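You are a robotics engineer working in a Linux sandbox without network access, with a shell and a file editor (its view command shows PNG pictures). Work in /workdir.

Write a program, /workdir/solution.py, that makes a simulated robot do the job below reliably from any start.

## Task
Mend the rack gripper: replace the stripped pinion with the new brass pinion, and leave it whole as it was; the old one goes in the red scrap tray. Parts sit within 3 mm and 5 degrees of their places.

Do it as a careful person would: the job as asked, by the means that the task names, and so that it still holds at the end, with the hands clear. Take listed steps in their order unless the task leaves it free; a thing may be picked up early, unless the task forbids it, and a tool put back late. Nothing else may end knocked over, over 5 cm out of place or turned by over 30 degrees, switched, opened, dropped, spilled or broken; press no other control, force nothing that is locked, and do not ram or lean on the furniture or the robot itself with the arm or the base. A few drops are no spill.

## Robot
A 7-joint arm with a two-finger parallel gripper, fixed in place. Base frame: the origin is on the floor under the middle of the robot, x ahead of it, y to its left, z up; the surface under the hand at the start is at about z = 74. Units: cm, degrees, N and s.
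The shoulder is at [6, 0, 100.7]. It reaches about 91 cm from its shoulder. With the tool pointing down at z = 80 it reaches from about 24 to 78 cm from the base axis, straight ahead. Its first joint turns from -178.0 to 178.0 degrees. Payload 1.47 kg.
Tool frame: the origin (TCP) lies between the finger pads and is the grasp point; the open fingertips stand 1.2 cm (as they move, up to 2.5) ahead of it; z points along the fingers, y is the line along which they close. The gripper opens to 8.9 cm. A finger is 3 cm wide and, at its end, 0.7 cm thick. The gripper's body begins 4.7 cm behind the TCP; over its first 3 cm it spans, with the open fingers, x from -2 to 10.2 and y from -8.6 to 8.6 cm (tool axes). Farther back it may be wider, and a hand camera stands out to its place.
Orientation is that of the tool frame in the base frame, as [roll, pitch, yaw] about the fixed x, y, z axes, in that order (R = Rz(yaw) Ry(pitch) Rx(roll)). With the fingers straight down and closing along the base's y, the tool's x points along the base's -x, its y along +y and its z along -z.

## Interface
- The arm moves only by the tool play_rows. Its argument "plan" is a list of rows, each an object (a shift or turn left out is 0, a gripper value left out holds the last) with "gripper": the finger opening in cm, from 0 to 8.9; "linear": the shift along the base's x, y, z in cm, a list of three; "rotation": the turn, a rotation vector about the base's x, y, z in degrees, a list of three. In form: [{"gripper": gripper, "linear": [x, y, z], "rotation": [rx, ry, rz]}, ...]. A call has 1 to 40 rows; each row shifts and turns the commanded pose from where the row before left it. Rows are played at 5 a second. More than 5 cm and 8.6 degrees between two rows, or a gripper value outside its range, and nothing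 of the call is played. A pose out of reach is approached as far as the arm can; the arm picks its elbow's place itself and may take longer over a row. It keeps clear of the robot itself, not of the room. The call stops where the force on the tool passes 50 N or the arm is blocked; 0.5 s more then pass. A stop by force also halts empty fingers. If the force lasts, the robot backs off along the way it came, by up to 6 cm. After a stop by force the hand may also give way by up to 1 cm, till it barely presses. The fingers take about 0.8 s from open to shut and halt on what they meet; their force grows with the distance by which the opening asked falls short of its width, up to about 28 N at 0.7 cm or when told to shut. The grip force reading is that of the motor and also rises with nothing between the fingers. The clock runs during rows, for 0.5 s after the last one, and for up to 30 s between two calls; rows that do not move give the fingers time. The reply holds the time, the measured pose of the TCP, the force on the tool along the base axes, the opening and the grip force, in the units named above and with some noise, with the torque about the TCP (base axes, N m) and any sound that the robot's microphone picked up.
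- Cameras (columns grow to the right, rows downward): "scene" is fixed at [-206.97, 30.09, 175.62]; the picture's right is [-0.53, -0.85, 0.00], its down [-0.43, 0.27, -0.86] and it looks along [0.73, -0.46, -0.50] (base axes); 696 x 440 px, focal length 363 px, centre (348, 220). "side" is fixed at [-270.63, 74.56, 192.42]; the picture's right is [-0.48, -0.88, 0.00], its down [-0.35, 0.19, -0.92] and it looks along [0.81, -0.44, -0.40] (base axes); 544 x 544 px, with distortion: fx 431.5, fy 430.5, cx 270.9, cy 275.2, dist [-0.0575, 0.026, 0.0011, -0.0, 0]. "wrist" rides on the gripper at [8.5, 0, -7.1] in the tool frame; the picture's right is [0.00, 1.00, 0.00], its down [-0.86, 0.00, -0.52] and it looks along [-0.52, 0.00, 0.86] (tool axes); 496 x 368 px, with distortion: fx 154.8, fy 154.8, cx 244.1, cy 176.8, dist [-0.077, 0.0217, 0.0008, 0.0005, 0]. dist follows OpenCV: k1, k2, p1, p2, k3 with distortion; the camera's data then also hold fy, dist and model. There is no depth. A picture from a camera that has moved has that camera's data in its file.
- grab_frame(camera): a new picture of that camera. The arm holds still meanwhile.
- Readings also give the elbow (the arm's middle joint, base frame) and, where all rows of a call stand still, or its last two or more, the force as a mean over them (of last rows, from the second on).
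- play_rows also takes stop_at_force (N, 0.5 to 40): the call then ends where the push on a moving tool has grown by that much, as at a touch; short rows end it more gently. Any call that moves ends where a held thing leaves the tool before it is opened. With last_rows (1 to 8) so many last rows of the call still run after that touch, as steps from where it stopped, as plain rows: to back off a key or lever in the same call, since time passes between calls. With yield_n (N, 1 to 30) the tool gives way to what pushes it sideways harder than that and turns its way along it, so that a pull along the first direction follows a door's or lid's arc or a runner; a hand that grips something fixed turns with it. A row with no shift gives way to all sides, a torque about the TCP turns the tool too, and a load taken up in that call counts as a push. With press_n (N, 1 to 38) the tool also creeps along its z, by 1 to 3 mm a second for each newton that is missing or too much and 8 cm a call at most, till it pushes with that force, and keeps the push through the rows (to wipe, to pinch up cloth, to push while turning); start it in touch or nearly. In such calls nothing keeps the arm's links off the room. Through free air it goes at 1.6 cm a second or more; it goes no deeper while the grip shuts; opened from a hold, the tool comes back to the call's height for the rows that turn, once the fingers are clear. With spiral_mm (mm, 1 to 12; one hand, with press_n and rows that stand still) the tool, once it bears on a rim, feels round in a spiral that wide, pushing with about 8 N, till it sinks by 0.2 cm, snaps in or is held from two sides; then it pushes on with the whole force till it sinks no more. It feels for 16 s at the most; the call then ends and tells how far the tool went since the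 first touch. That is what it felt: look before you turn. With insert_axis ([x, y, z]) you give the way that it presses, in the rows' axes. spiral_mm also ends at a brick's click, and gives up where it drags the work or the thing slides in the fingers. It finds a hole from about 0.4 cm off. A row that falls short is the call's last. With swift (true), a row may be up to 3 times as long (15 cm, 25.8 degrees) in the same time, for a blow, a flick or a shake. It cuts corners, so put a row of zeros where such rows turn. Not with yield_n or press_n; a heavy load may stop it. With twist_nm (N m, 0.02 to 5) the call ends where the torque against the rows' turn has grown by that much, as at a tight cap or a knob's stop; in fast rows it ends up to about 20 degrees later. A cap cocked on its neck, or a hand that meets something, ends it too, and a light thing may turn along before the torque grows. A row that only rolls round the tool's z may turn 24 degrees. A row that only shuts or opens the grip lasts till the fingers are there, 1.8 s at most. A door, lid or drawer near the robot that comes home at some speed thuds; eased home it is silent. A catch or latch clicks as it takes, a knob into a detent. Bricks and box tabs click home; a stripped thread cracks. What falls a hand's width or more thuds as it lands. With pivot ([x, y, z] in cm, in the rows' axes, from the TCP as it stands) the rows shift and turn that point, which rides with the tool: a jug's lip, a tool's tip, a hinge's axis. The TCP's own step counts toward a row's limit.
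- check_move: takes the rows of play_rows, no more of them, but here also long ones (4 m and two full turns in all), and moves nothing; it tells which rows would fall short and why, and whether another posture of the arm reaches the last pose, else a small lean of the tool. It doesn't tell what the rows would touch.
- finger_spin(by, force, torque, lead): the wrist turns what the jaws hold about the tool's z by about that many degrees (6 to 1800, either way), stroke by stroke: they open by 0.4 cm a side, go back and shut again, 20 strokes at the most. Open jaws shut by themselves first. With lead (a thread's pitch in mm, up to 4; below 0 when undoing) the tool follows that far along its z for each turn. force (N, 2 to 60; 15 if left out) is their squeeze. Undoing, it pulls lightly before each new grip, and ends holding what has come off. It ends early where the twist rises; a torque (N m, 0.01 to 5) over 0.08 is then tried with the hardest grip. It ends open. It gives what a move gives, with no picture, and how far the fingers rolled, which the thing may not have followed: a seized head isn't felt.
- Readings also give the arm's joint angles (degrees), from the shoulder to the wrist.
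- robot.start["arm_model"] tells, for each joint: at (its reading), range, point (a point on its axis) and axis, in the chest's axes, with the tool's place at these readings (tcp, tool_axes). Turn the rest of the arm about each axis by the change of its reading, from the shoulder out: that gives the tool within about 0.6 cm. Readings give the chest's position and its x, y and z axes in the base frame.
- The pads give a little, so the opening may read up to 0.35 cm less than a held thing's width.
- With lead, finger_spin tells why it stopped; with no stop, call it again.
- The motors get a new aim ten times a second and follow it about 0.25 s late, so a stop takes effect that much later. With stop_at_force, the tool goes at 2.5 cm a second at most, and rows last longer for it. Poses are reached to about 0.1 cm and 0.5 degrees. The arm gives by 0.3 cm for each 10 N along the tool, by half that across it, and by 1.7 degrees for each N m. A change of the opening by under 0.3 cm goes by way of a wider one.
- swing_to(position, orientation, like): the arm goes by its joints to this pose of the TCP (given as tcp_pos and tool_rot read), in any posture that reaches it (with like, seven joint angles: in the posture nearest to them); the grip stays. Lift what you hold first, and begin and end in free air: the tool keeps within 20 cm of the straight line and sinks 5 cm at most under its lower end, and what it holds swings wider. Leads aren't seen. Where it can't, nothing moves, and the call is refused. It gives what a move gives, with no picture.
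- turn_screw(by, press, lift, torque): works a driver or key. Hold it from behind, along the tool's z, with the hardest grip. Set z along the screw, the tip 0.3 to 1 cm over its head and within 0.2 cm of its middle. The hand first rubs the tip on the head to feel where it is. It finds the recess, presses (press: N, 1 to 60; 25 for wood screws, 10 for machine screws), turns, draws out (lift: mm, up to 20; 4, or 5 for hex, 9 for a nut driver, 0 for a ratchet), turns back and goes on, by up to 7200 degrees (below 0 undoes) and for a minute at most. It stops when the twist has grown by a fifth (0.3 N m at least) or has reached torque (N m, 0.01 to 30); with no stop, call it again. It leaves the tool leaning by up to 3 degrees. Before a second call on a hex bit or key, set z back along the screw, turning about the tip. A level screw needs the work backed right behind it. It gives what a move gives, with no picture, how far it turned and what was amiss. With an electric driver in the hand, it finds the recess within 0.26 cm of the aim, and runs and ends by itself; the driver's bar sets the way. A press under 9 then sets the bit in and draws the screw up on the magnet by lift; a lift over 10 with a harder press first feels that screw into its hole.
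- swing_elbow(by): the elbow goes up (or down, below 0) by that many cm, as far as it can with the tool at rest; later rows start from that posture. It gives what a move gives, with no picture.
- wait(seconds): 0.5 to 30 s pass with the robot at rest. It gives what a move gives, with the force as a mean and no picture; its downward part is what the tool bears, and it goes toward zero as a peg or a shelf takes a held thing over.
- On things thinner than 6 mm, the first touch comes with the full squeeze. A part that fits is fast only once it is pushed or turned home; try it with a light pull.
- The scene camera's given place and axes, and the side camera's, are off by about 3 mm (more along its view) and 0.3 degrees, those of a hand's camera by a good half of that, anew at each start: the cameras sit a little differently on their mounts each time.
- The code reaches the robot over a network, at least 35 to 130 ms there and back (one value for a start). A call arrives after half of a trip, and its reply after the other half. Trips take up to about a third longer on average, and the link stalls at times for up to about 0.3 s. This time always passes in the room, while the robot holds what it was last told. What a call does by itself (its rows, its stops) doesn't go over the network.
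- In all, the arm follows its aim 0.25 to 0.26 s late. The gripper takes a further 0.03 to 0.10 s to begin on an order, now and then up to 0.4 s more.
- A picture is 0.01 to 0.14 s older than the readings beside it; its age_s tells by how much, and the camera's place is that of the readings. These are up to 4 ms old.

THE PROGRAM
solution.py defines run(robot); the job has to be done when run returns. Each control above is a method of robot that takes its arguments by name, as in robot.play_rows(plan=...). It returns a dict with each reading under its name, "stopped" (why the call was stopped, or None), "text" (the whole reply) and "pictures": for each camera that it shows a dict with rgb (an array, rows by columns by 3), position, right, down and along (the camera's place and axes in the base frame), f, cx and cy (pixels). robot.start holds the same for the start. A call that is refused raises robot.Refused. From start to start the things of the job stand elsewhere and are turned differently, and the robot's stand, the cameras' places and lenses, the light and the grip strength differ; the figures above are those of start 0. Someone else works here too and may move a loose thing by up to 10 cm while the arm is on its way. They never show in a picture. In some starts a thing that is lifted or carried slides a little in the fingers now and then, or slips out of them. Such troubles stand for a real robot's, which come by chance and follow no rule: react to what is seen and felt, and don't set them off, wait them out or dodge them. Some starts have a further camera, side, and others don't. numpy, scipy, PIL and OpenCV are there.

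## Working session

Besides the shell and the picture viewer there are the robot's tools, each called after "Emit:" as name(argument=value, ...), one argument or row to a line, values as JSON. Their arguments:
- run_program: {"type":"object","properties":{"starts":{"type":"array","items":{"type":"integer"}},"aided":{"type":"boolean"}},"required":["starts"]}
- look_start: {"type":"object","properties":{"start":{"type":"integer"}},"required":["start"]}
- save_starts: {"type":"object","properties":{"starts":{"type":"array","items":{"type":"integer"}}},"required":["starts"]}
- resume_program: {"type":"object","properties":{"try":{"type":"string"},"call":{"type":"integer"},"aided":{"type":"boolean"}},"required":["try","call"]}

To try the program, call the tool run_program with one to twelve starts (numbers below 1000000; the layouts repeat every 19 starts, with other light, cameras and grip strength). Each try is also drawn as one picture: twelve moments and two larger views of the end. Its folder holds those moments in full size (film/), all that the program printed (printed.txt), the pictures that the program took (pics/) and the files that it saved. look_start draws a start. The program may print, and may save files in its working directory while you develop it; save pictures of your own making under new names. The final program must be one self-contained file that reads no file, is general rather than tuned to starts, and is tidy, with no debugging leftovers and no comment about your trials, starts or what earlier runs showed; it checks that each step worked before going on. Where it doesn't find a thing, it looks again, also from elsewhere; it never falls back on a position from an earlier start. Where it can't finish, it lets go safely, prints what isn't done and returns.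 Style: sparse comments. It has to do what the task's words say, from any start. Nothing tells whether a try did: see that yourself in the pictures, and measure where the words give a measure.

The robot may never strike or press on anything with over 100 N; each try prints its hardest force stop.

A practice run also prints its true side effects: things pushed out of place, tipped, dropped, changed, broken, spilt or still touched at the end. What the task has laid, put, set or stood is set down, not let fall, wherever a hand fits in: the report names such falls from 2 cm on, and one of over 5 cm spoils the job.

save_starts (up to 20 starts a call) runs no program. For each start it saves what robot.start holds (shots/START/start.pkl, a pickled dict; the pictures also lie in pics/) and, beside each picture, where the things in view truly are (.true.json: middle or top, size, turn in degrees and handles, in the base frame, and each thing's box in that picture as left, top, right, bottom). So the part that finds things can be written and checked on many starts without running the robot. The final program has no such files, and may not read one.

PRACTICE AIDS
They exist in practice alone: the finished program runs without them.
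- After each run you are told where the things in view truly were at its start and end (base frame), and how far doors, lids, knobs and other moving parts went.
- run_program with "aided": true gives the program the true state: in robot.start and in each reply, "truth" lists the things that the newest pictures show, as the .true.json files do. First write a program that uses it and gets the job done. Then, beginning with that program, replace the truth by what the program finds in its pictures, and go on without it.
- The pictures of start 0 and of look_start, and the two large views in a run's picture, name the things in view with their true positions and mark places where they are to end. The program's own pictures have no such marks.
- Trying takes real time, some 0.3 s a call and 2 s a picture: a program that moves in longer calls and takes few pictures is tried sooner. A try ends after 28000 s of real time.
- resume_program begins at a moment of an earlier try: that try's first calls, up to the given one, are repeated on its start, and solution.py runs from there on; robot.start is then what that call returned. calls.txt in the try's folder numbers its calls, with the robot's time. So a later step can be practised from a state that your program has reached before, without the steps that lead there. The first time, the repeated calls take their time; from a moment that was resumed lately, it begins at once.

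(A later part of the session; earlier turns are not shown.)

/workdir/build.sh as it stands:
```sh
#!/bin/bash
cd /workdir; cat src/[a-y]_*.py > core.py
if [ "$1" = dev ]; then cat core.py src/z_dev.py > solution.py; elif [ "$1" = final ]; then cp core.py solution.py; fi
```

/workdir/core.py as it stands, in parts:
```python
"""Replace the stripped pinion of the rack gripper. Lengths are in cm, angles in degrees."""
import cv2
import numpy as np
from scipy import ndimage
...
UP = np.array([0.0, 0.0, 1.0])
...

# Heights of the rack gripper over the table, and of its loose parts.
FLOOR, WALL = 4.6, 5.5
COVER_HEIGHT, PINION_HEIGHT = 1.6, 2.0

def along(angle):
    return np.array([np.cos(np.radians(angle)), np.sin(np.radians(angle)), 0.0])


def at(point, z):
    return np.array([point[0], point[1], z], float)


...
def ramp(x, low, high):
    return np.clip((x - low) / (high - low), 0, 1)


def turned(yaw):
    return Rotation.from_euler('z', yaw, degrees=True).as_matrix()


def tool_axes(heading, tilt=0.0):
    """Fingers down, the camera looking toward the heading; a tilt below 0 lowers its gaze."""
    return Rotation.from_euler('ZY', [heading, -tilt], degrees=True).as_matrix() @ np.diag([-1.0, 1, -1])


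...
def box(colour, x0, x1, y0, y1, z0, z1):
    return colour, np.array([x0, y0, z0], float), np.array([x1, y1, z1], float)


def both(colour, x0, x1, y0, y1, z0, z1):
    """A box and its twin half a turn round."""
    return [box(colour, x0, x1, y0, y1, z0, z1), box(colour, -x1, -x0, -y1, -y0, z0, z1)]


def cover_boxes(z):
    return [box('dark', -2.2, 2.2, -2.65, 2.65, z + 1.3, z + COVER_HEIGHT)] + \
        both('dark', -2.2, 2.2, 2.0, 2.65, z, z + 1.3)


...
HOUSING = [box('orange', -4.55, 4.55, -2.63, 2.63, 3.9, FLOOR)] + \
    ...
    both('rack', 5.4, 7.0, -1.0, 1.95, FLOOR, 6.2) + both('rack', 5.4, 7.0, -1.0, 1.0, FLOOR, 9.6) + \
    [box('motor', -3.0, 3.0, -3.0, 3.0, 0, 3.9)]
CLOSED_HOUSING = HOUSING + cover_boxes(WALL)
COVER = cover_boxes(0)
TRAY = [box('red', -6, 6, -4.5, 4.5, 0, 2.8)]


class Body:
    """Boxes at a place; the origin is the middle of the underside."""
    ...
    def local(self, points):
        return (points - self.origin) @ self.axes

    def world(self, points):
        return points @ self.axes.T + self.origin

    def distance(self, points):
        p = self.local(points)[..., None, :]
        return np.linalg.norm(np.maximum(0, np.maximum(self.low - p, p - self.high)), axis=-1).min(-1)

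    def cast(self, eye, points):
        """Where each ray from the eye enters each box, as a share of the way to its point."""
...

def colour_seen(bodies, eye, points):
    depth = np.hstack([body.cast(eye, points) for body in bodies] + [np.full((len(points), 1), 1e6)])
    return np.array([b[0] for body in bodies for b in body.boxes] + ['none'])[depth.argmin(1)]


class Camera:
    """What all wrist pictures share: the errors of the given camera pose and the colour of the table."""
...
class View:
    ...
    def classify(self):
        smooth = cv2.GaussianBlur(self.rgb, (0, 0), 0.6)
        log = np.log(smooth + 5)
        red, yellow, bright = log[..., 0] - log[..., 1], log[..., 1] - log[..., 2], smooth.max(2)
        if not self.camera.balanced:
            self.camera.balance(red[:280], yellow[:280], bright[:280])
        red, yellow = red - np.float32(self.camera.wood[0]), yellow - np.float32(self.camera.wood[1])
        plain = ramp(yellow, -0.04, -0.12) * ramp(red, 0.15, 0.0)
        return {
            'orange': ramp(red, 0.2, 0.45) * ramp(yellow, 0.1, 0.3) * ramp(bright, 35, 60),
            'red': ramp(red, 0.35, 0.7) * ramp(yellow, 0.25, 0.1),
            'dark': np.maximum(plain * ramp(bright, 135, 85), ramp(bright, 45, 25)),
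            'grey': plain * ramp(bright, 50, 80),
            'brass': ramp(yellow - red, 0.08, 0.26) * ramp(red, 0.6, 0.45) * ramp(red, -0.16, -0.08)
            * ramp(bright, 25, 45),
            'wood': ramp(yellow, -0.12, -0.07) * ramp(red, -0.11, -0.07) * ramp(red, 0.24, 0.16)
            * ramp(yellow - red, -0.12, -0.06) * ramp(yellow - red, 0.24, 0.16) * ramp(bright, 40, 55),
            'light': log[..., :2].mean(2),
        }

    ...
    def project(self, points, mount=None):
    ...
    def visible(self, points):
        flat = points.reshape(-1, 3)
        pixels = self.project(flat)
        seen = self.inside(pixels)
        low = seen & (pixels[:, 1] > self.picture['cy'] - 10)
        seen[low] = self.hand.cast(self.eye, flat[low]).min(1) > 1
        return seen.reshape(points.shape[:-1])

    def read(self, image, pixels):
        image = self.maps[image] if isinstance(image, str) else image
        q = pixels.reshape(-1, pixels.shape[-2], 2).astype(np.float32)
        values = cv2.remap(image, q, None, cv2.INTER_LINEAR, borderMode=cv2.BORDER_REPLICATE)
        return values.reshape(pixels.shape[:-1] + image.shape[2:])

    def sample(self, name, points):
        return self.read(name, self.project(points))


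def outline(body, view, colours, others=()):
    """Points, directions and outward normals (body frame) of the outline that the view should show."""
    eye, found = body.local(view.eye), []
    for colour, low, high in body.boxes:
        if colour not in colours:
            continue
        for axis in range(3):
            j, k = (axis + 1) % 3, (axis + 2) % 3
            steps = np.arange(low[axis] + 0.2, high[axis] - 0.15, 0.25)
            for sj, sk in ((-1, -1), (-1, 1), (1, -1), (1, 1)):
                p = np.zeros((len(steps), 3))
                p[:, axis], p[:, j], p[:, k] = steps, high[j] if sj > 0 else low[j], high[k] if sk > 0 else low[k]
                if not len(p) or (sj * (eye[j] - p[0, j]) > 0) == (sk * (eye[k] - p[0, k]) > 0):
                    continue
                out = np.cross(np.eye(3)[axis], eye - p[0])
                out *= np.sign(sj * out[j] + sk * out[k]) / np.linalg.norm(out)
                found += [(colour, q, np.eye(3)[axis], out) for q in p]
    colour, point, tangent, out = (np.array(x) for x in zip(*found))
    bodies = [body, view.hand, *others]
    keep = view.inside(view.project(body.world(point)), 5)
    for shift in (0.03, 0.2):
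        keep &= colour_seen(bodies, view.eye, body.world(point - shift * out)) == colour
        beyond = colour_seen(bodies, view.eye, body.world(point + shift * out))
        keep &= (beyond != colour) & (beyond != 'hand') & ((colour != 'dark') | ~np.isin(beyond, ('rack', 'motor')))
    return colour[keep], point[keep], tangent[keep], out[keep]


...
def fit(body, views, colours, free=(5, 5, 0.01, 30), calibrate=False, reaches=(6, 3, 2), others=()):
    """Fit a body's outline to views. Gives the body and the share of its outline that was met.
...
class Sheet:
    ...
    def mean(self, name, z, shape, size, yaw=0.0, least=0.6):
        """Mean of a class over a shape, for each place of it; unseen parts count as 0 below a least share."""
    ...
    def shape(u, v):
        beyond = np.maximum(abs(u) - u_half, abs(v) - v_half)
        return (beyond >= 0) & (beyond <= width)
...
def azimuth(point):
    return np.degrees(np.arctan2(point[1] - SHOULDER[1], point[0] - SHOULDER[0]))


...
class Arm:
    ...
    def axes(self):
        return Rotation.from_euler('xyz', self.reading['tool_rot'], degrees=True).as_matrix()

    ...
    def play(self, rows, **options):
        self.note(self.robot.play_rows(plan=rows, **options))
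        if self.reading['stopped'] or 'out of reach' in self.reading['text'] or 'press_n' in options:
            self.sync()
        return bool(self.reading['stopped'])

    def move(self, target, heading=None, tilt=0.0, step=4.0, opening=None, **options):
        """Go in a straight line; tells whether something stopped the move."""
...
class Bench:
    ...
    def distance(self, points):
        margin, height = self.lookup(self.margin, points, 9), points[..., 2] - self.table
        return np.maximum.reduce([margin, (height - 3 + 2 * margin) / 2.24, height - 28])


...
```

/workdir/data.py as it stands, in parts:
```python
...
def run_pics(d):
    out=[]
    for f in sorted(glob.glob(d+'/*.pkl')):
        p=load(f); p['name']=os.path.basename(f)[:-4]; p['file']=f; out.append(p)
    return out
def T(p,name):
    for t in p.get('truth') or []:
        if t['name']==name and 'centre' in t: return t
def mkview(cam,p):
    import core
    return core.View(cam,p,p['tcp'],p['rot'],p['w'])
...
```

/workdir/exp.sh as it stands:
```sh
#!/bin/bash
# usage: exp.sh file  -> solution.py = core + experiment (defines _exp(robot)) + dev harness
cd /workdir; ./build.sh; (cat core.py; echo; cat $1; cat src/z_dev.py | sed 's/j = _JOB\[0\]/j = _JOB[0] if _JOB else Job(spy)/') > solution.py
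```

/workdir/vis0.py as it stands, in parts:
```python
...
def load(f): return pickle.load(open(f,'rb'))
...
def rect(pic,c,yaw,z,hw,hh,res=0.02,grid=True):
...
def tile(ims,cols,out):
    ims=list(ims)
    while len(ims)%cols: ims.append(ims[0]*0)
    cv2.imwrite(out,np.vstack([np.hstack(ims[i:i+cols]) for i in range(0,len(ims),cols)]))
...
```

```bash
cd /workdir && ./build.sh && cat vis0.py && cat > t5.py <<'E'
import sys
from data import *
import core
def crop(v,c,name,half=45,sc=4):
    q=v.project(np.array(c,float)).round().astype(int); M=np.float32([[sc,0,-(q[0]-half)*sc],[0,sc,-(q[1]-half)*sc]])
    a=cv2.warpAffine(v.picture['rgb'][:,:,::-1].copy(),M,(2*half*sc,2*half*sc),flags=cv2.INTER_CUBIC)
    b=cv2.warpAffine((v.maps[name]*255).astype('u1'),M,(2*half*sc,2*half*sc),flags=cv2.INTER_CUBIC)
    return [a,cv2.cvtColor(b,cv2.COLOR_GRAY2BGR)]
if __name__=='__main__':
    ims=[]
    for d,idx in (('015_start30',[(16,'brass pinion','brass'),(19,'brass pinion','brass'),(12,'stripped pinion','grey'),(14,'stripped pinion','grey')]),('015_start34',[(16,'brass pinion','brass'),(17,'brass pinion','brass'),(18,'gear cover','dark'),(11,'stripped pinion','grey')])):
        P=run_pics('runs/'+d); cam=core.Camera(); V=[mkview(cam,p) for p in P[1:22]]; V=[None]+V
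        for i,n,c in idx:
            t=T(P[i],n); print(P[i]['name'],t)
            if t: ims+=crop(V[i],t['centre'],c)
    tile(ims,4,'tmp/a.png')
E
python3 t5.py | cut -c1-200
```

```text
import numpy as np, cv2, pickle
def load(f): return pickle.load(open(f,'rb'))
def project(pic,P):
    d=np.asarray(P,float)-pic['position']
    z=d@pic['along']; x=d@pic['right']/z; y=d@pic['down']/z
    k1,k2,p1,p2,k3=pic.get('dist',np.zeros(5))
    r2=x*x+y*y; s=1+k1*r2+k2*r2**2+k3*r2**3
    xd=x*s+2*p1*x*y+p2*(r2+2*x*x); yd=y*s+p1*(r2+2*y*y)+2*p2*x*y
    return np.stack([pic['f']*xd+pic['cx'],pic.get('fy',pic['f'])*yd+pic['cy']],-1)
def rect(pic,c,yaw,z,hw,hh,res=0.02,grid=True):
    u=np.array([np.cos(np.radians(yaw)),np.sin(np.radians(yaw)),0]); v=np.array([-u[1],u[0],0])
    a=np.arange(-hw,hw+1e-6,res); b=np.arange(hh,-hh-1e-6,-res)
    A,B=np.meshgrid(a,b)
    P=np.array([c[0],c[1],z])+A[...,None]*u+B[...,None]*v
    q=project(pic,P).astype(np.float32)
    im=cv2.remap(pic['rgb'][:,:,::-1],q[...,0],q[...,1],cv2.INTER_CUBIC)
    if grid:
        for i in range(-int(hw),int(hw)+1):
            for j in range(-int(hh),int(hh)+1):
                cv2.circle(im,(int(round((i+hw)/res)),int(round((hh-j)/res))),2 if (i or j) else 4,(0,255,0),-1)
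    return im
def tile(ims,cols,out):
    ims=list(ims)
    while len(ims)%cols: ims.append(ims[0]*0)
    cv2.imwrite(out,np.vstack([np.hstack(ims[i:i+cols]) for i in range(0,len(ims),cols)]))
from scipy.spatial.transform import Rotation as Rot
def axes(p): return np.stack([p['right'],p['down'],p['along']],1)
def toolpose(pic,start):
    d=load(f'shots/{start%19}/start.pkl'); R0=Rot.from_euler('xyz',d['tool_rot'],degrees=True).as_matrix(); w=d['pictures']['wrist']
    t=R0.T@(w['position']-d['tcp_pos']); M=R0.T@axes(w)
    R=axes(pic)@M.T
    return pic['position']-R@t,R
16_fit_brass-pick_brass-spot_pinion-view_over {'name': 'brass pinion', 'centre': [35.8, 45.4, 75.1], 'size': [2.8, 2.8, 2.0], 'yaw': 89.0, 'tilt': 119, 'foot_top_z': [73.1, 77.1]}
19_fit_brass-pick_brass-spot_pinion-view_over {'name': 'brass pinion', 'centre': [35.8, 45.4, 75.1], 'size': [2.8, 2.8, 2.0], 'yaw': 89.0, 'tilt': 119, 'foot_top_z': [73.1, 77.1]}
12_take_cover_off {'name': 'stripped pinion', 'centre': [40.9, 49.4, 79.6], 'size': [2.8, 2.8, 2.0], 'yaw': -45.0, 'tilt': 0, 'foot_top_z': [78.6, 80.6]}
14_fit_brass-pick_brass-spot_pinion-view_over None
16_fit_brass {'name': 'brass pinion', 'centre': [48.8, 11.1, 82.4], 'size': [2.8, 2.8, 2.0], 'yaw': 30.0, 'tilt': 0, 'foot_top_z': [81.4, 83.4]}
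17_fit_brass {'name': 'brass pinion', 'centre': [48.8, 11.0, 79.6], 'size': [2.8, 2.8, 2.0], 'yaw': 30.0, 'tilt': 0, 'foot_top_z': [78.6, 80.6]}
18_put_cover_back-pick_cover-spot_cover-view_over {'name': 'gear cover', 'centre': [35.2, 11.1, 74.8], 'size': [4.4, 5.3, 1.6], 'yaw': -90.0, 'tilt': 0, 'foot_top_z': [74.0, 75.6]}
11_scrap_old_pinion {'name': 'stripped pinion', 'centre': [44.8, 30.2, 78.8], 'size': [2.8, 2.8, 2.0], 'yaw': -60.0, 'tilt': 0, 'foot_top_z': [77.8, 79.8]}
```

View /workdir/tmp/a.png

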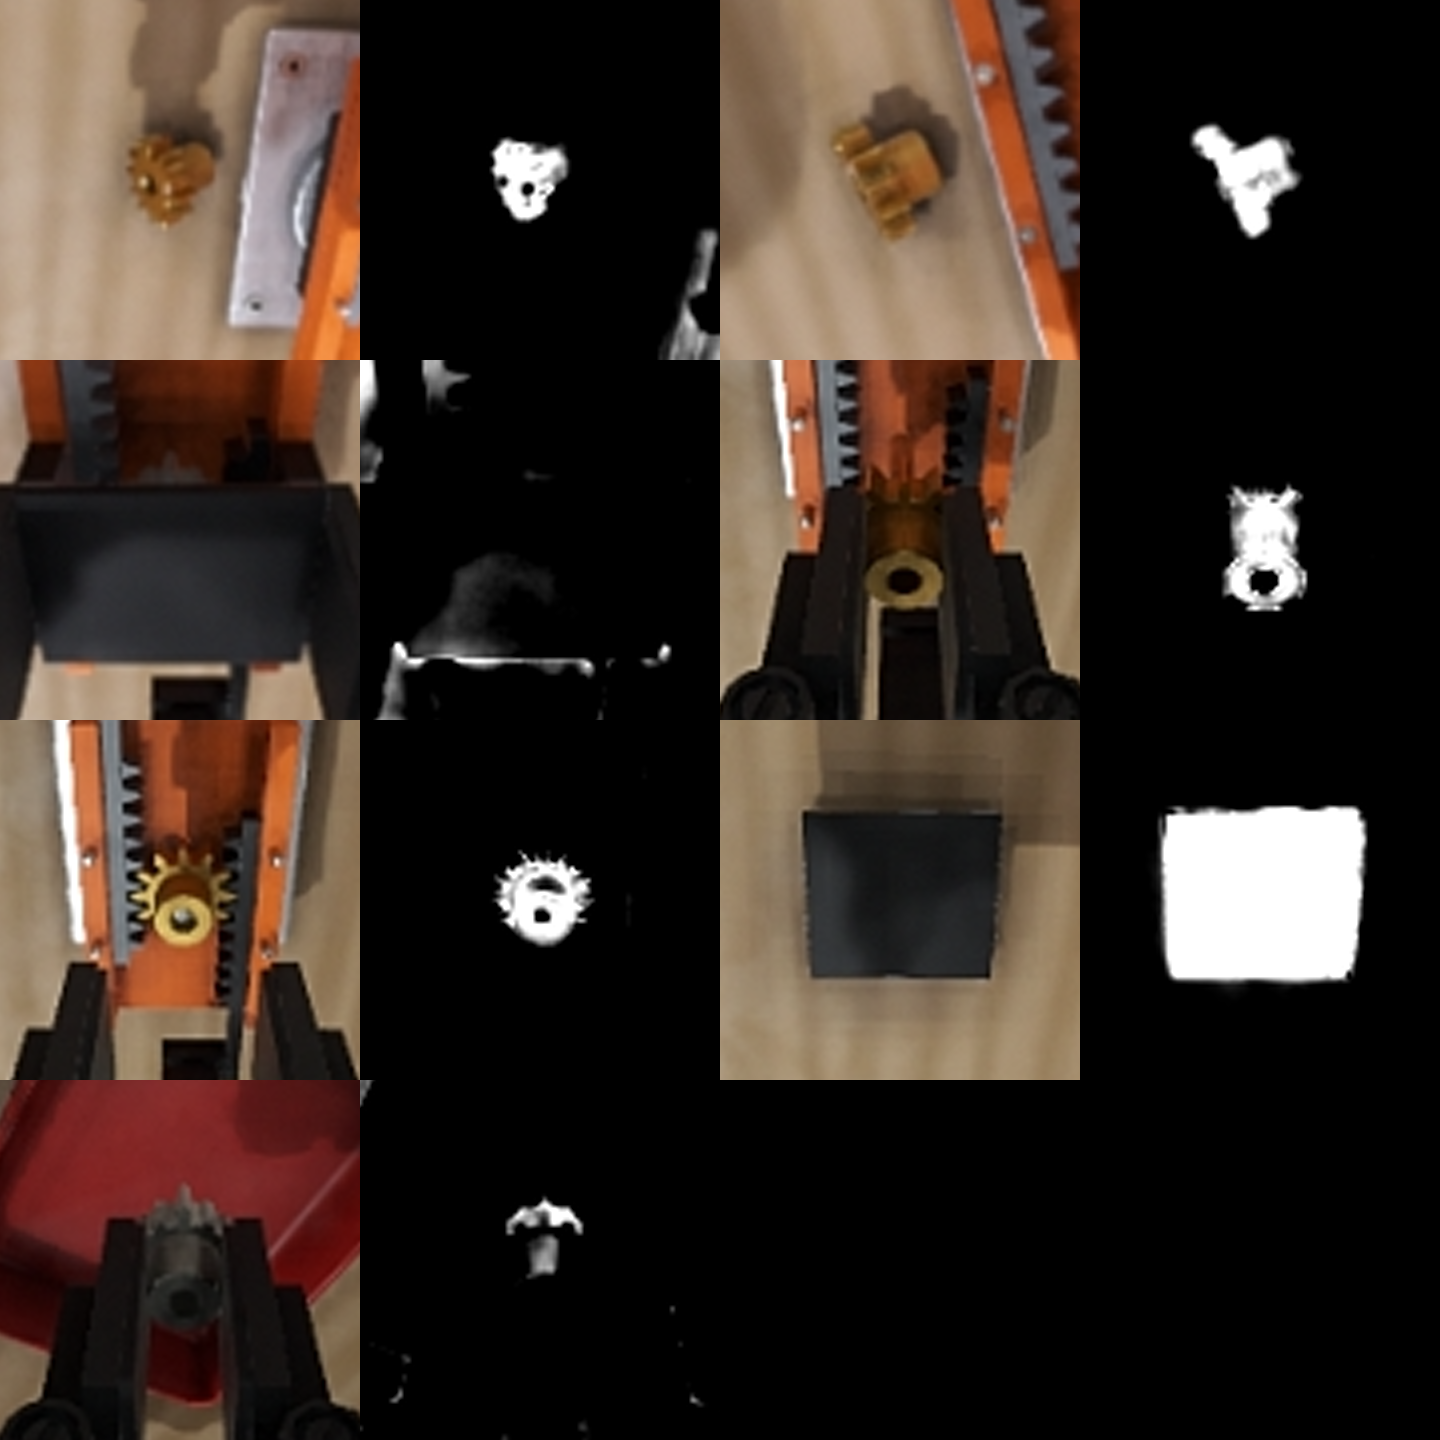

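```bash
cd /workdir && cat > tmp/e1.py <<'E'
def run(robot):
    arm=Arm(robot)
    def tr(tag):
        o=robot.grab_frame(camera='wrist')
        for t in o['truth']:
            if 'cover' in t['name']: print(tag,arm.reading['time_s'],np.round(arm.position,1),'w',arm.opening,arm.reading['finger_force'],np.round(arm.axes.T@(t['centre']-arm.position),2),t['centre'],t['yaw'],t['tilt'],arm.reading['stopped'] and 'STOP',arm.reading.get('heard'))
    tr('a')
    arm.play([{'gripper':arm.opening-0.25}]); tr('eased')
    arm.move(np.array([30.22,52.78,88.5]),step=2)
    arm.move(np.array([45.2,51.3,88.4]),step=2.5); tr('c')
    if not arm.reading['stopped']: arm.move(np.array([45.2,51.3,77]),step=.5,stop_at_force=5); tr('d')
    robot.wait(seconds=1); tr('e')
    print({k:v for k,v in robot.start.items() if k=='arm_model'})
    arm.play([{'gripper':6.7}])
    arm.move(np.array([45.2,51.3,92]))
    p=np.array([36.,32.,92.])
    arm.move(p,azimuth(p)-90)
    for lg in (90,130,180,270):
        for tl in (30,-62,0):
            arm.move(at(p,84 if tl else 88),azimuth(p)-lg,tl); print(lg,tl,np.round(arm.position,1),np.round(arm.reading['joint angles']),arm.reading['elbow'],arm.reading['stopped'],'REACH' if 'out of reach' in arm.reading['text'] else '',arm.reading['time_s'])
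            if tl==-62: robot.wait(seconds=4)
E
./exp.sh tmp/e1.py; python3 - <<'E'
import pickle,glob,json,numpy as np
d=pickle.load(open('shots/0/start.pkl','rb')); print(d['arm_model'])
for s in range(19):
    T={}
    for f in glob.glob(f'shots/{s}/pics/*.true.json'):
        j=json.load(open(f)); j=j if isinstance(j,list) else j.get('things',j)
        for t in j:
            if 'centre' in t: T[t['name']]=t
    h=T.get('gear cover'); 
    if not h: print(s,'no cover'); continue
    c=np.array(h['centre']); y=np.radians(h['yaw']); R=np.array([[np.cos(y),np.sin(y)],[-np.sin(y),np.cos(y)]])
    def f(n):
        if n not in T: return None
        p=np.array(T[n]['centre']); return np.round(R@(p-c)[:2],0).tolist(), round(np.hypot(p[0]-6,p[1]))
    print(s,'r',round(np.hypot(c[0]-6,c[1])),'tray',f('red scrap tray'),'brass',f('brass pinion'))
E
```

```text
{'at': [60.35, -23.52, -21.53, 114.98, -8.45, 87.11, -139.1], 'range': [[-175.0, 175.0], [-116.0, 118.0], [-175.0, 175.0], [-3.0, 181.0], [-175.0, 175.0], [-95.0, 178.0], [-175.0, 175.0]], 'point': [[6.0, 0.0, 0.0], [6.0, 0.0, 0.0], [0.21, -10.16, 26.87], [4.1, -7.22, 28.81], [31.0, 14.56, 34.74], [31.0, 14.56, 34.74], [36.75, 19.53, 25.03]], 'axis': [[0.0, 0.0, 1.0], [-0.869, 0.4947, 0.0], [-0.1975, -0.3469, 0.9169], [-0.6419, 0.7526, 0.1465], [0.755, 0.6538, -0.0507], [-0.6546, 0.7559, -0.0003], [0.0001, -0.0003, -1.0]], 'slides': [False, False, False, False, False, False, False], 'tcp': [36.75, 19.53, 10.05], 'tool_axes': [[-1.0, 0.0001, 0.0], [0.0001, 1.0, -0.0003], [0.0001, -0.0003, -1.0]]}
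0 r 55 tray None brass ([-9.0, 1.0], 59)
1 r 58 tray ([-19.0, -4.0], 64) brass ([13.0, -5.0], 50)
2 r 58 tray ([-19.0, -4.0], 64) brass ([-1.0, -14.0], 46)
3 r 57 tray None brass ([-15.0, 9.0], 70)
4 r 60 tray None brass ([2.0, -11.0], 49)
5 r 54 tray ([-19.0, -4.0], 60) brass ([12.0, 2.0], 52)
6 r 54 tray ([-19.0, -4.0], 60) brass ([11.0, -2.0], 48)
7 r 65 tray ([-19.0, -4.0], 71) brass ([-1.0, -14.0], 53)
8 r 60 tray None brass ([22.0, -7.0], 54)
9 r 61 tray ([-19.0, -4.0], 65) brass ([12.0, 4.0], 64)
10 r 58 tray ([-19.0, -4.0], 64) brass ([5.0, -18.0], 40)
11 r 60 tray ([-19.0, -4.0], 63) brass ([-3.0, -9.0], 52)
12 r 67 tray None brass ([9.0, -10.0], 54)
13 r 58 tray ([5.0, -12.0], 45) brass ([21.0, 2.0], 53)
14 r 56 tray ([-19.0, -4.0], 64) brass ([24.0, -4.0], 45)
15 r 44 tray ([-19.0, -4.0], 49) brass ([4.0, 6.0], 49)
16 r 57 tray ([-19.0, -4.0], 61) brass ([-10.0, -15.0], 47)
17 r 55 tray ([3.0, -11.0], 44) brass ([8.0, 11.0], 66)
18 r 62 tray None brass ([-4.0, -17.0], 51)
```

Emit:
resume_program(
  try="015_start29",
  call=26,
  aided=true,
)

```text
start 29: the program ran to its end; ended at 107 s after 27 calls; force stops 0; side effects: none; picture: runs/017_start29/film.png
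truly, at the start (base frame, cm): brass pinion middle [21.1, 36.9, 75.0], turned -58.0 degrees; gear cover middle [30.3, 52.9, 80.3], turned -45.0 degrees; red scrap tray top [14.0, 63.5, 74.4], turned -45.0 degrees; red scrap tray middle [14.0, 63.5, 75.4], turned -45.0 degrees; grey gripper jaw middle [26.1, 56.1, 80.4], slid to 0.0 (shut 0.0, open 2.0)
truly, at the end (base frame, cm): brass pinion middle [21.1, 36.9, 75.0], turned -58.0 degrees; gear cover middle [45.3, 38.6, 74.8], turned -88.0 degrees; red scrap tray top [14.0, 63.5, 74.4], turned -45.0 degrees; black gripper jaw middle [34.4, 49.7, 80.4], slid to 0.0 (shut 0.0, open 2.0); grey gripper jaw middle [26.1, 56.1, 80.4], slid to 0.0 (shut 0.0, open 2.0); red plug middle [61.2, 21.1, 74.6], turned -45.0 degrees; red lead middle [55.6, 11.8, 74.3]; red plug middle [64.9, 17.4, 74.6], turned -45.0 degrees; white plug middle [68.3, 14.0, 74.6], turned -45.0 degrees; red scrap tray middle [14.0, 63.5, 75.4], turned -45.0 degrees
truly, parts that move: grey gripper jaw slides from 0 (shut) to 20 (open) mm: 0 at the start, 0 to 0 on the way, 0 at the end; black gripper jaw slides from 0 (shut) to 20 (open) mm: 0 at the start, 0 to 0 on the way, 0 at the end
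a 45.8 [30.3 52.9 83.2] w 5.31 20.7 [0.02 0.04 1.84] [30.3, 52.9, 81.4] -45.0 0 None pop
eased 47.2 [30.3 52.9 83.2] w 5.31 5.2 [0.01 0.03 1.83] [30.3, 52.9, 81.4] -45.0 0 None None
c 50.9 [45.3 51.3 88.4] w 5.05 0.0 [-8.98 -8.96 13.54] [45.3, 38.6, 74.8] -88.0 0 STOP thud
e 50.9 [45.3 51.3 88.4] w 5.05 0.0 [-8.98 -8.96 13.54] [45.3, 38.6, 74.8] -88.0 0 STOP thud
{'arm_model': {'at': [104.28, -6.97, 1.24, 108.85, 0.15, 78.12, -74.52], 'range': [[-175.0, 175.0], [-116.0, 118.0], [-175.0, 175.0], [-3.0, 181.0], [-175.0, 175.0], [-95.0, 178.0], [-175.0, 175.0]], 'point': [[6.0, 0.0, 0.0], [6.0, 0.0, 0.0], [6.88, -3.45, 29.08], [5.48, 1.58, 29.72], [-3.91, 35.41, 30.25], [-3.91, 35.41, 30.25], [-5.94, 42.73, 20.55]], 'axis': [[0.0, 0.0, 1.0], [-0.9691, -0.2466, 0.0], [0.0299, -0.1176, 0.9926], [-0.9636, -0.2674, -0.0026], [-0.2612, 0.9431, -0.2058], [-0.9637, -0.2669, 0.0], [0.0001, 0.0, -1.0]], 'slides': [False, False, False, False, False, False, False], 'tcp': [-5.94, 42.73, 5.57], 'tool_axes': [[-1.0, -0.0001, -0.0001], [-0.0001, 1.0, 0.0], [0.0001, 0.0, -1.0]]}}
90 30 [36.2 32.  84.1] [ 37.  12.  23. 128. -41.  57. -49.] [13.16, 8.1, 128.38] None  59.4
90 -62 [36.  32.1 84.1] [   0.   28.   24.  119.   46.   73. -142.] [24.01, 2.42, 124.11] None  62.4
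90 0 [36. 32. 88.] [ 19.   1.  27. 131.  -0.  48. -90.] [10.04, 4.02, 129.53] None  69.2
130 30 [36.  32.  84.1] [ 34.  23.  25. 111. -28.  76. -24.] [17.72, 10.56, 125.8] None  71.2
130 -62 [36. 32. 84.] [   3.    9.   22.  146.   91.   54. -150.] [15.28, 2.15, 128.71] None  74.2
130 0 [36.  32.  88.1] [ 11.   1.  36. 132.  -0.  48. -50.] [10.04, 3.75, 130.03] None  81.1
180 30 [36. 32. 84.] [ 23.  30.  28. 101. -11.  82.   9.] [22.21, 9.66, 123.82] None  83.3
180 -62 [36.  32.  84.1] [ 48.  28.  -2. 165.  -1. -74.   1.] [18.42, 13.57, 124.42] None  86.7
180 0 [36.  32.1 88. ] [ 53.   1.  -6. 131.   0.  48.   0.] [10.03, 4.25, 130.01] None  93.5
270 30 [35.9 32.  84. ] [ 44.  10. -10. 129.  39.  55.  51.] [14.18, 6.45, 128.68] None  96.6
270 -62 [36.  32.  84.1] [ 78.  26.  -7. 118. -52.  78. 146.] [10.23, 17.19, 124.64] None  99.8
270 0 [36.  32.  88.1] [ 57.   0. -10. 132.   0.  47.  90.] [9.77, 3.94, 129.95] None  106.6
calls 27 pics 4 cpu 0 t 106.6 housing None None seat None
```

```bash
cd /workdir && ls runs/017_start29/film; python3 - <<'E'
from data import *
P=run_pics('runs/015_start34')
ims=[]
for i in (5,7,8,12):
    p=P[i]; ims.append(rect(p,[48.8,11.05],-90,74.5,10,10,res=0.04))
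tile(ims,2,'tmp/a.png')
print([ (t['name'],t.get('centre'),t.get('size')) for t in P[12]['truth']])
E
```

```text
00_43s.png
01_49s.png
02_54s.png
03_59s.png
04_67s.png
05_74s.png
06_81s.png
07_87s.png
08_94s.png
09_100s.png
10_107s.png
11_107s.png
[('brass pinion', [54.5, 6.5, 75.0], [2.8, 2.8, 2.0]), ('gear cover', [35.2, 11.1, 74.8], [4.4, 5.3, 1.6]), ('red scrap tray', None, [11.0, 8.0]), ('black gripper jaw', [49.5, 5.8, 80.4], None), ('grey gripper jaw', [48.1, 16.2, 80.4], None), ('gripper leaflet', [68.7, 19.4, 87.3], [42.0, 19.3, 26.5]), ('red scrap tray', [44.8, 30.0, 75.4], [12.0, 9.0, 2.8]), ('red wire reel', [80.8, -17.5, 75.2], [6.0, 6.0, 2.4]), ('red plug', [48.2, -33.4, 74.6], [1.5, 1.3, 4.8]), ('black wire reel', [80.8, -25.0, 75.2], [6.0, 6.0, 2.4]), ('green wire reel', [88.8, -18.3, 75.2], [6.0, 6.0, 2.4]), ('red plug', [48.2, -38.6, 74.6], [1.5, 1.3, 4.8]), ('red lead', [37.7, -36.0, 74.3], None), ('yellow wire reel', [80.8, -32.5, 75.2], [6.0, 6.0, 2.4]), ('blue wire reel', [88.8, -25.8, 75.2], [6.0, 6.0, 2.4])]
```

View /workdir/tmp/a.png

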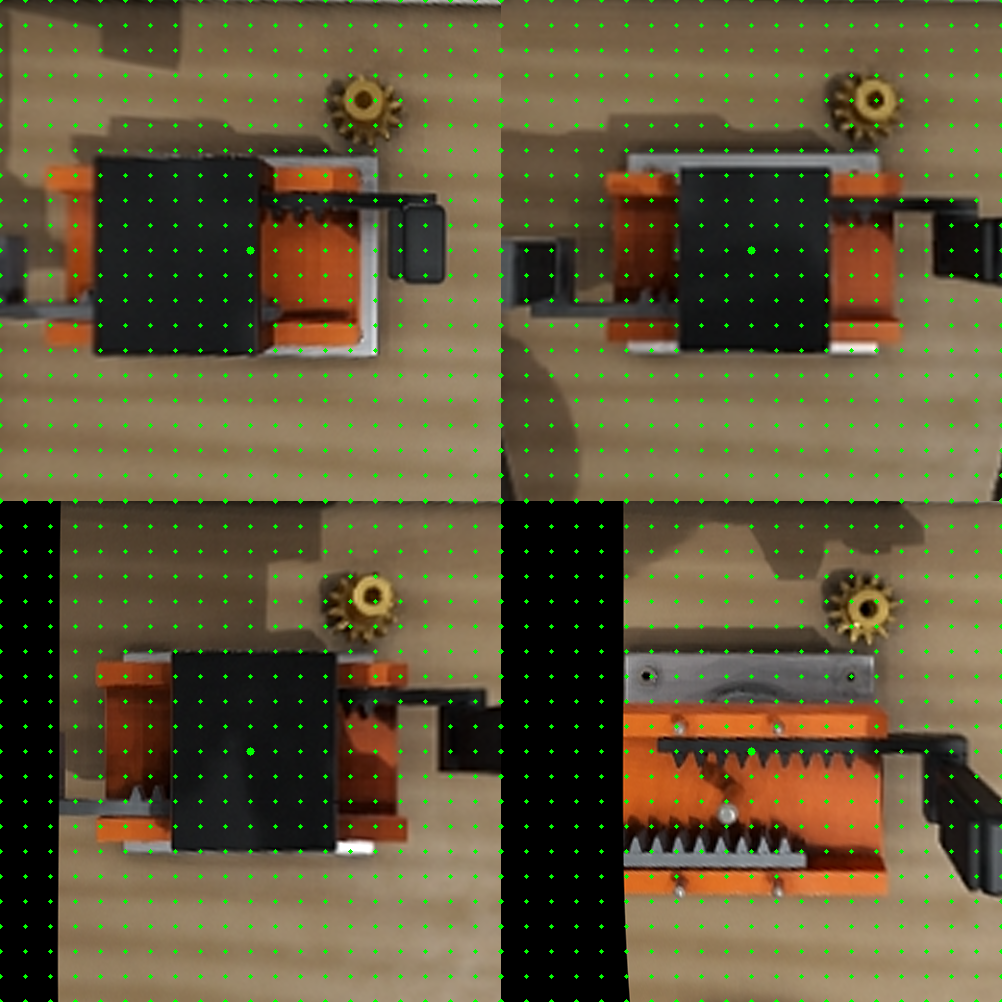

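```bash
cd /workdir && cp -r src src_v1 && python3 - <<'E'
import re
s=open('src/a_geo.py').read()
s=s.replace("""    [box('motor', -3.0, 3.0, -3.0, 3.0, 0, 3.9)]""","""    [box('motor', -3.0, 3.0, -3.0, 3.0, 0, 3.9), box('plate', -5.0, 5.0, -4.0, 4.0, 0, 0.6)]""")
s=s.replace("""CLOSED_HOUSING = HOUSING + cover_boxes(WALL)
""","""CLOSED_HOUSING = HOUSING + cover_boxes(WALL)
PINS = [box('pin', -0.3, 0.3, -0.3, 0.3, FLOOR, 6.4)] + both('pin', 1.4, 1.8, 2.1, 2.5, WALL, 6.1) + \\
    both('pin', -1.8, -1.4, 2.1, 2.5, WALL, 6.1)
""")
s=s.replace("""TRAY = [box('red', -6, 6, -4.5, 4.5, 0, 2.8)]""","""TRAY = [box('red', -6, 6, -4.5, 4.5, 0, TRAY_FLOOR)] + both('red', -6, 6, 4.0, 4.5, 0, 2.8) + \\
    both('red', 5.5, 6, -4.5, 4.5, 0, 2.8)""")
s=s.replace("""# Heights of the rack gripper over the table, and of its loose parts.
FLOOR, WALL = 4.6, 5.5
COVER_HEIGHT, PINION_HEIGHT = 1.6, 2.0""","""# Heights over the table, and the sizes of the loose parts.
FLOOR, WALL, TRAY_FLOOR = 4.6, 5.5, 0.4
COVER_HEIGHT, COVER_WIDTH, PINION_HEIGHT, HUB_WIDTH = 1.6, 5.3, 2.0, 1.5""")
s=s.replace("""def turned(yaw):
    return Rotation.from_euler('z', yaw, degrees=True).as_matrix()


def tool_axes(heading, tilt=0.0):
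    \"\"\"Fingers down, the camera looking toward the heading; a tilt below 0 lowers its gaze.\"\"\"
    return Rotation.from_euler('ZY', [heading, -tilt], degrees=True).as_matrix() @ np.diag([-1.0, 1, -1])
""","""def turned(yaw, tip=0.0, spin=0.0):
    return Rotation.from_euler('ZYZ', [yaw, tip, spin], degrees=True).as_matrix()


def tool_axes(heading, tilt=0.0):
    \"\"\"Fingers down and tilted toward the heading; the camera rides on the side away from it.\"\"\"
    return turned(heading, 180 - tilt)
""")
s=s.replace("""        p = self.local(points)[..., None, :]
        return np.linalg.norm(np.maximum(0, np.maximum(self.low - p, p - self.high)), axis=-1).min(-1)
""","""        p = self.local(points)[..., None, :]
        beyond = np.maximum(self.low - p, p - self.high)
        return (np.linalg.norm(np.maximum(beyond, 0), axis=-1) + np.minimum(beyond.max(-1), 0)).min(-1)
""")
s=s[:s.index('def colour_seen')]+'''def first_hit(bodies, eye, points):
    """Colour of the box that each ray meets first, and the share of the way at which it does."""
    depth = np.hstack([np.full((len(points), 1), 1e6)] + [body.cast(eye, points) for body in bodies])
    return np.array(['none'] + [b[0] for body in bodies for b in body.boxes])[depth.argmin(1)], depth.min(1)


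def disc(radius, z0, z1):
    return np.array([radius * along(a) + z * UP for a in range(0, 360, 24) for z in (z0, z1)])


class Part:
    """A loose part, made of convex hulls about its middle, and how it lay when last seen."""
    hulls = rests = spins = ()

    def __init__(self, name, colour):
        self.name, self.colour, self.points = name, colour, np.vstack(self.hulls)
        self.centre, self.axes, self.fallen = None, np.eye(3), False

    def stand(self, base, yaw=0.0):
        self.centre, self.axes, self.fallen = base + self.points[:, 2].max() * UP, turned(yaw), False

    @property
    def base(self):
        return self.centre - self.points[:, 2].max() * self.axes[:, 2]

    @property
    def yaw(self):
        return float(np.degrees(np.arctan2(self.axes[1, 0], self.axes[0, 0])))

    @property
    def body(self):
        return Body([('dark', self.points.min(0), self.points.max(0))], self.centre, axes=self.axes)

    def width(self, heading):
        return float(np.ptp(self.points @ self.axes.T @ along(heading + 90)))

    def skew(self, axis, heading):
        """Angle between one of the part's axes and the line along which the fingers close."""
        return np.degrees(np.arccos(min(1.0, abs(self.axes[:, axis] @ along(heading + 90)))))


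class Cover(Part):
    hulls = [np.array(list(product(*zip(low, high)))) for _, low, high in cover_boxes(-COVER_HEIGHT / 2)]
    rests = (0, 0), (180, 0), (90, 0), (90, 90)
    spins = range(0, 180, 20)
    size = 2.0

    def grips(self):
        """Ways to hold it: heading, how poor a hold that is, width, the point held and how deep at most."""
        for axis, flaw in ((1, 0.0), (0, 0.6), (2, 0.6)):
            square = np.degrees(np.arctan2(self.axes[1, axis], self.axes[0, axis])) + 90
            for heading in square + np.array([0, 15, -15, 180, 195, 165]):
                if self.skew(axis, heading) < 45:
                    yield heading, flaw + 0.05 * self.skew(axis, heading), self.width(heading), self.centre, 1.5


class Pinion(Part):
    hulls = [disc(1.3, -1.0, -0.2), disc(HUB_WIDTH / 2, -0.2, 1.0)]
    rests = (0, 0), (180, 0), (90, 0), (118, 0)
    spins = (0,)
    size = 1.0

    def grips(self):
        axis = self.axes[:, 2]
        for heading in np.degrees(np.arctan2(axis[1], axis[0])) + np.arange(0, 360, 15):
            skew = self.skew(2, heading)
            yield heading, 0.04 * min(90 - skew, 20 + skew), self.width(heading) + 0.2, self.centre - 0.6 * axis, 1.5
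            if axis[2] > 0.9:
                yield heading, 0.04 * (90 - skew), HUB_WIDTH, self.centre + 0.7 * axis, 0.6


'''
s=s.replace('import cv2\n','from itertools import product\n\nimport cv2\n')
open('src/a_geo.py','w').write(s)

s=open('src/b_view.py').read()
s=s.replace("keep &= colour_seen(bodies, view.eye, body.world(point - shift * out)) == colour","keep &= first_hit(bodies, view.eye, body.world(point - shift * out))[0] == colour")
s=s.replace("beyond = colour_seen(bodies, view.eye, body.world(point + shift * out))","beyond = first_hit(bodies, view.eye, body.world(point + shift * out))[0]")
s=s.replace("""            'grey': plain * ramp(bright, 50, 80),
""","""            'steel': np.maximum(plain, ramp(bright, 45, 25)),
""")
s=s.replace("""        return self.read(name, self.project(points))

""","""        return self.read(name, self.project(points))

    def evidence(self, colour, points, bodies):
        \"\"\"From -1 to 1 on a grid of points: whether a part of this colour is there, among the known bodies.\"\"\"
        hit, share = (a.reshape(points.shape[:2]) for a in first_hit(bodies, self.eye, points.reshape(-1, 3)))
        hidden = (1 - share) * np.linalg.norm(points - self.eye, axis=-1) > 1.2
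        alike = ndimage.binary_dilation(~np.isin(hit, ('none', 'orange', 'red')), iterations=2) & (colour != 'brass')
        seen = self.sample(colour, points)
        return (self.visible(points) * ~hidden * (seen * ~alike - (1 - seen))).astype('f')

""")
open('src/b_view.py','w').write(s)

s=open('src/c_find.py').read()
s=s.rstrip('\n')+'''


def find_blobs(part, views, bench, bodies):
    """Places on the table, or on top of the housing, where the views show a blob of the part's size and colour."""
    found = []
    for rise, near in ((1.0, bench.on_table), (WALL + 1.0, bodies[0].distance(bench.cells + WALL * UP) < 3)):
        points = bench.cells + rise * UP
        scores = []
        for view in views:
            evidence = view.evidence(part.colour, points, bodies)
            middle, round_it = (ndimage.gaussian_filter(np.maximum(evidence, 0), k * part.size / bench.step)
                                for k in (0.5, 2.0))
            scores.append(np.where(view.visible(points), middle - round_it, np.nan))
        seen = np.isfinite(scores).sum(0)
        score = near * np.nansum(scores, 0) / np.maximum(seen, 1)
        peak = (score == ndimage.maximum_filter(score, 9)) & (score > 0.08)
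        found += list(zip(score[peak], points[peak]))
    return [place for _, place in sorted(found, key=lambda f: -f[0])]


class Silhouettes:
    """The evidence for a part round a place, for each view on a pane square to its line of sight."""
    STEP, HALF = 0.1, 55

    def __init__(self, part, views, place, bodies):
        self.part, self.place, self.panes = part, place, []
        line = np.arange(-self.HALF, self.HALF + 1) * self.STEP
        grid = np.stack(np.broadcast_arrays(line, line[:, None], 0.0), -1)
        for view in views:
            ray = place - view.eye
            frame = turned(*np.degrees([np.arctan2(ray[1], ray[0]), np.arctan2(np.hypot(*ray[:2]), ray[2])]))
            self.panes.append((view.eye, frame, view.evidence(part.colour, place + grid @ frame.T, bodies)))

    def pixels(self, points, eye, frame):
        p = (points - eye) @ frame
        return p[:, :2] / p[:, 2:] * ((self.place - eye) @ frame[:, 2] / self.STEP) + self.HALF

    def middle(self, table):
        line = np.arange(-4, 4.1, 0.3)
        points = at(self.place, table) + np.array(list(product(line, line, np.arange(0.8, 9, 0.3))))
        votes = sum(ndimage.map_coordinates(ndimage.gaussian_filter(evidence, 0.6 * self.part.size / self.STEP),
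                                            self.pixels(points, eye, frame).T[::-1], order=1, cval=-1)
                    for eye, frame, evidence in self.panes)
        return points[votes.argmax()]

    def masks(self, centre, axes):
        for eye, frame, evidence in self.panes:
            mask = np.zeros(evidence.shape, np.uint8)
            for hull in self.part.hulls:
                corners = np.int32(8 * self.pixels(centre + hull @ axes.T, eye, frame))
                cv2.fillConvexPoly(mask, cv2.convexHull(corners), 1, shift=3)
            yield mask, evidence

    def score(self, centre, axes):
        return float(sum(np.vdot(mask, evidence) for mask, evidence in self.masks(centre, axes)))

    def quality(self, centre, axes):
        """Share of the silhouettes that is filled, less the share of their surroundings that is."""
        masks = list(self.masks(centre, axes))
        spill = [evidence[cv2.dilate(mask, np.ones((19, 19))) > cv2.dilate(mask, np.ones((7, 7)))]
                 for mask, evidence in masks]
        area = sum(int(mask.sum()) for mask, _ in masks)
        return self.score(centre, axes) / area - 2 * np.maximum(np.concatenate(spill), 0).mean() if area else 0.0

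    def climb(self, poses, spread, keep):
        """Shake the best poses into a closer fit; spread holds the shifts and turns along the three axes."""
        chance, scored = np.random.default_rng(0), [(self.score(*pose), *pose) for pose in poses]
        for count, size, rounds in ((keep, 1.0, 30), (keep // 3, 0.5, 60), (1, 0.2, 120)):
            scored = sorted(scored, key=lambda s: -s[0])[:count]
            for i in range(len(scored)):
                for step in chance.normal(size=(rounds, 6)) * (chance.random((rounds, 6)) < 0.6) * spread * size:
                    pose = scored[i][1] + step[:3], Rotation.from_rotvec(step[3:], True).as_matrix() @ scored[i][2]
                    value = self.score(*pose)
                    if value > scored[i][0]:
                        scored[i] = (value, *pose)
        return scored[0]


def find_pose(part, views, guess, table, bodies):
    """Middle and axes of a part near the guess, and how well they fit. Only beside a body can it lie askew."""
    middle = Silhouettes(part, views, guess, bodies).middle(table)
    shapes, found = Silhouettes(part, views, middle, bodies), []
    for tip, spin in part.rests:
        attitudes = [turned(yaw, tip, spin) for yaw in range(0, 360, 15)]
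        place = at(middle, table - (part.points @ attitudes[0][2]).min())
        found.append(shapes.climb([(place, axes) for axes in attitudes], [0.3, 0.3, 0, 0, 0, 10], 6))
    if min(body.distance(middle) for body in bodies) < 2 * part.size + 0.5:
        attitudes = [turned(yaw, tip, spin) for tip in range(0, 181, 20) for spin in part.spins
                     for yaw in np.linspace(0, 360, 1 + int(17 * along(tip)[1]), endpoint=False)]
        value, centre, axes = shapes.climb([(middle, axes) for axes in attitudes], [0.3] * 3 + [10] * 3, 24)
        found.append((value - 0.05 * abs(value), centre, axes))
    _, centre, axes = max(found, key=lambda f: f[0])
    return centre, axes, shapes.quality(centre, axes)


'''
open('src/c_find.py','w').write(s)
E
./build.sh && cat > t6.py <<'E'
from data import *
import core,time
from core import *
P=run_pics('runs/015_start30'); cam=Camera(); V=[None]+[mkview(cam,p) for p in P[1:]]
cam.mount=P[-1]['mount']
H=Body(HOUSING+PINS,[40.88,49.35,74.01],314.9)
print([(i,np.round(V[i].eye,0).tolist()) for i in range(16,30)])
part=Pinion('b','brass')
for idx in ([16,19,20],[16,19],[18,19,22]):
    t=time.time(); c,R,q=find_pose(part,[V[i] for i in idx],np.array([36.5,44,75.]),74.01,[H]); print(c.round(2),R[:,2].round(2),np.degrees(np.arccos(R[2,2])),q,time.time()-t)
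print(np.allclose(tool_axes(33,-20),Rotation.from_euler('ZY', [33, 20], degrees=True).as_matrix() @ np.diag([-1.0, 1, -1])))
E
python3 t6.py
```

```text
[(16, [30.0, 47.0, 94.0]), (17, [37.0, 44.0, 114.0]), (18, [34.0, 47.0, 94.0]), (19, [42.0, 49.0, 94.0]), (20, [34.0, 47.0, 94.0]), (21, [22.0, 54.0, 114.0]), (22, [34.0, 47.0, 94.0]), (23, [52.0, 33.0, 114.0]), (24, [34.0, 47.0, 94.0]), (25, [37.0, 58.0, 114.0]), (26, [34.0, 47.0, 94.0]), (27, [31.0, 48.0, 94.0]), (28, [37.0, 44.0, 114.0]), (29, [34.0, 47.0, 94.0])]
[35.73 45.06 75.31] [ 0.43 -0.9   0.  ] 90.0 0.26710644 0.8564860820770264
[35.74 45.03 75.31] [ 0.44 -0.9   0.  ] 89.99999999999999 0.33668572 0.5295555591583252
[35.73 45.06 75.31] [ 0.43 -0.9   0.  ] 90.0 0.27813274 0.772702693939209
True
```

```bash
cd /workdir && cat >> data.py <<'E'
def panes(part,views,c,R,bodies,sc=3):
    import core
    S=core.Silhouettes(part,views,c,bodies); out=[]
    line=np.arange(-S.HALF,S.HALF+1)*S.STEP; grid=np.stack(np.broadcast_arrays(line,line[:,None],0.0),-1)
    for v,(eye,frame,ev),(m,_) in zip(views,S.panes,S.masks(c,R)):
        rgb=cv2.resize(v.sample(v.rgb,c+grid@frame.T)[:,:,::-1].astype('u1'),None,fx=sc,fy=sc)
        e=cv2.cvtColor(cv2.resize(((ev+1)*127).astype('u1'),None,fx=sc,fy=sc),cv2.COLOR_GRAY2BGR)
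        cs=cv2.findContours(cv2.resize(m,None,fx=sc,fy=sc,interpolation=0),cv2.RETR_LIST,cv2.CHAIN_APPROX_NONE)[0]
        cv2.drawContours(e,cs,-1,(0,200,0),1); out+=[rgb,e]
    return out
E
cat >> t6.py <<'E'
tile(panes(part,[V[i] for i in (16,19,20,27)],c,R,[H]),4,'tmp/a.png')
E
python3 t6.py >/dev/null
```

```text
(no output)
```

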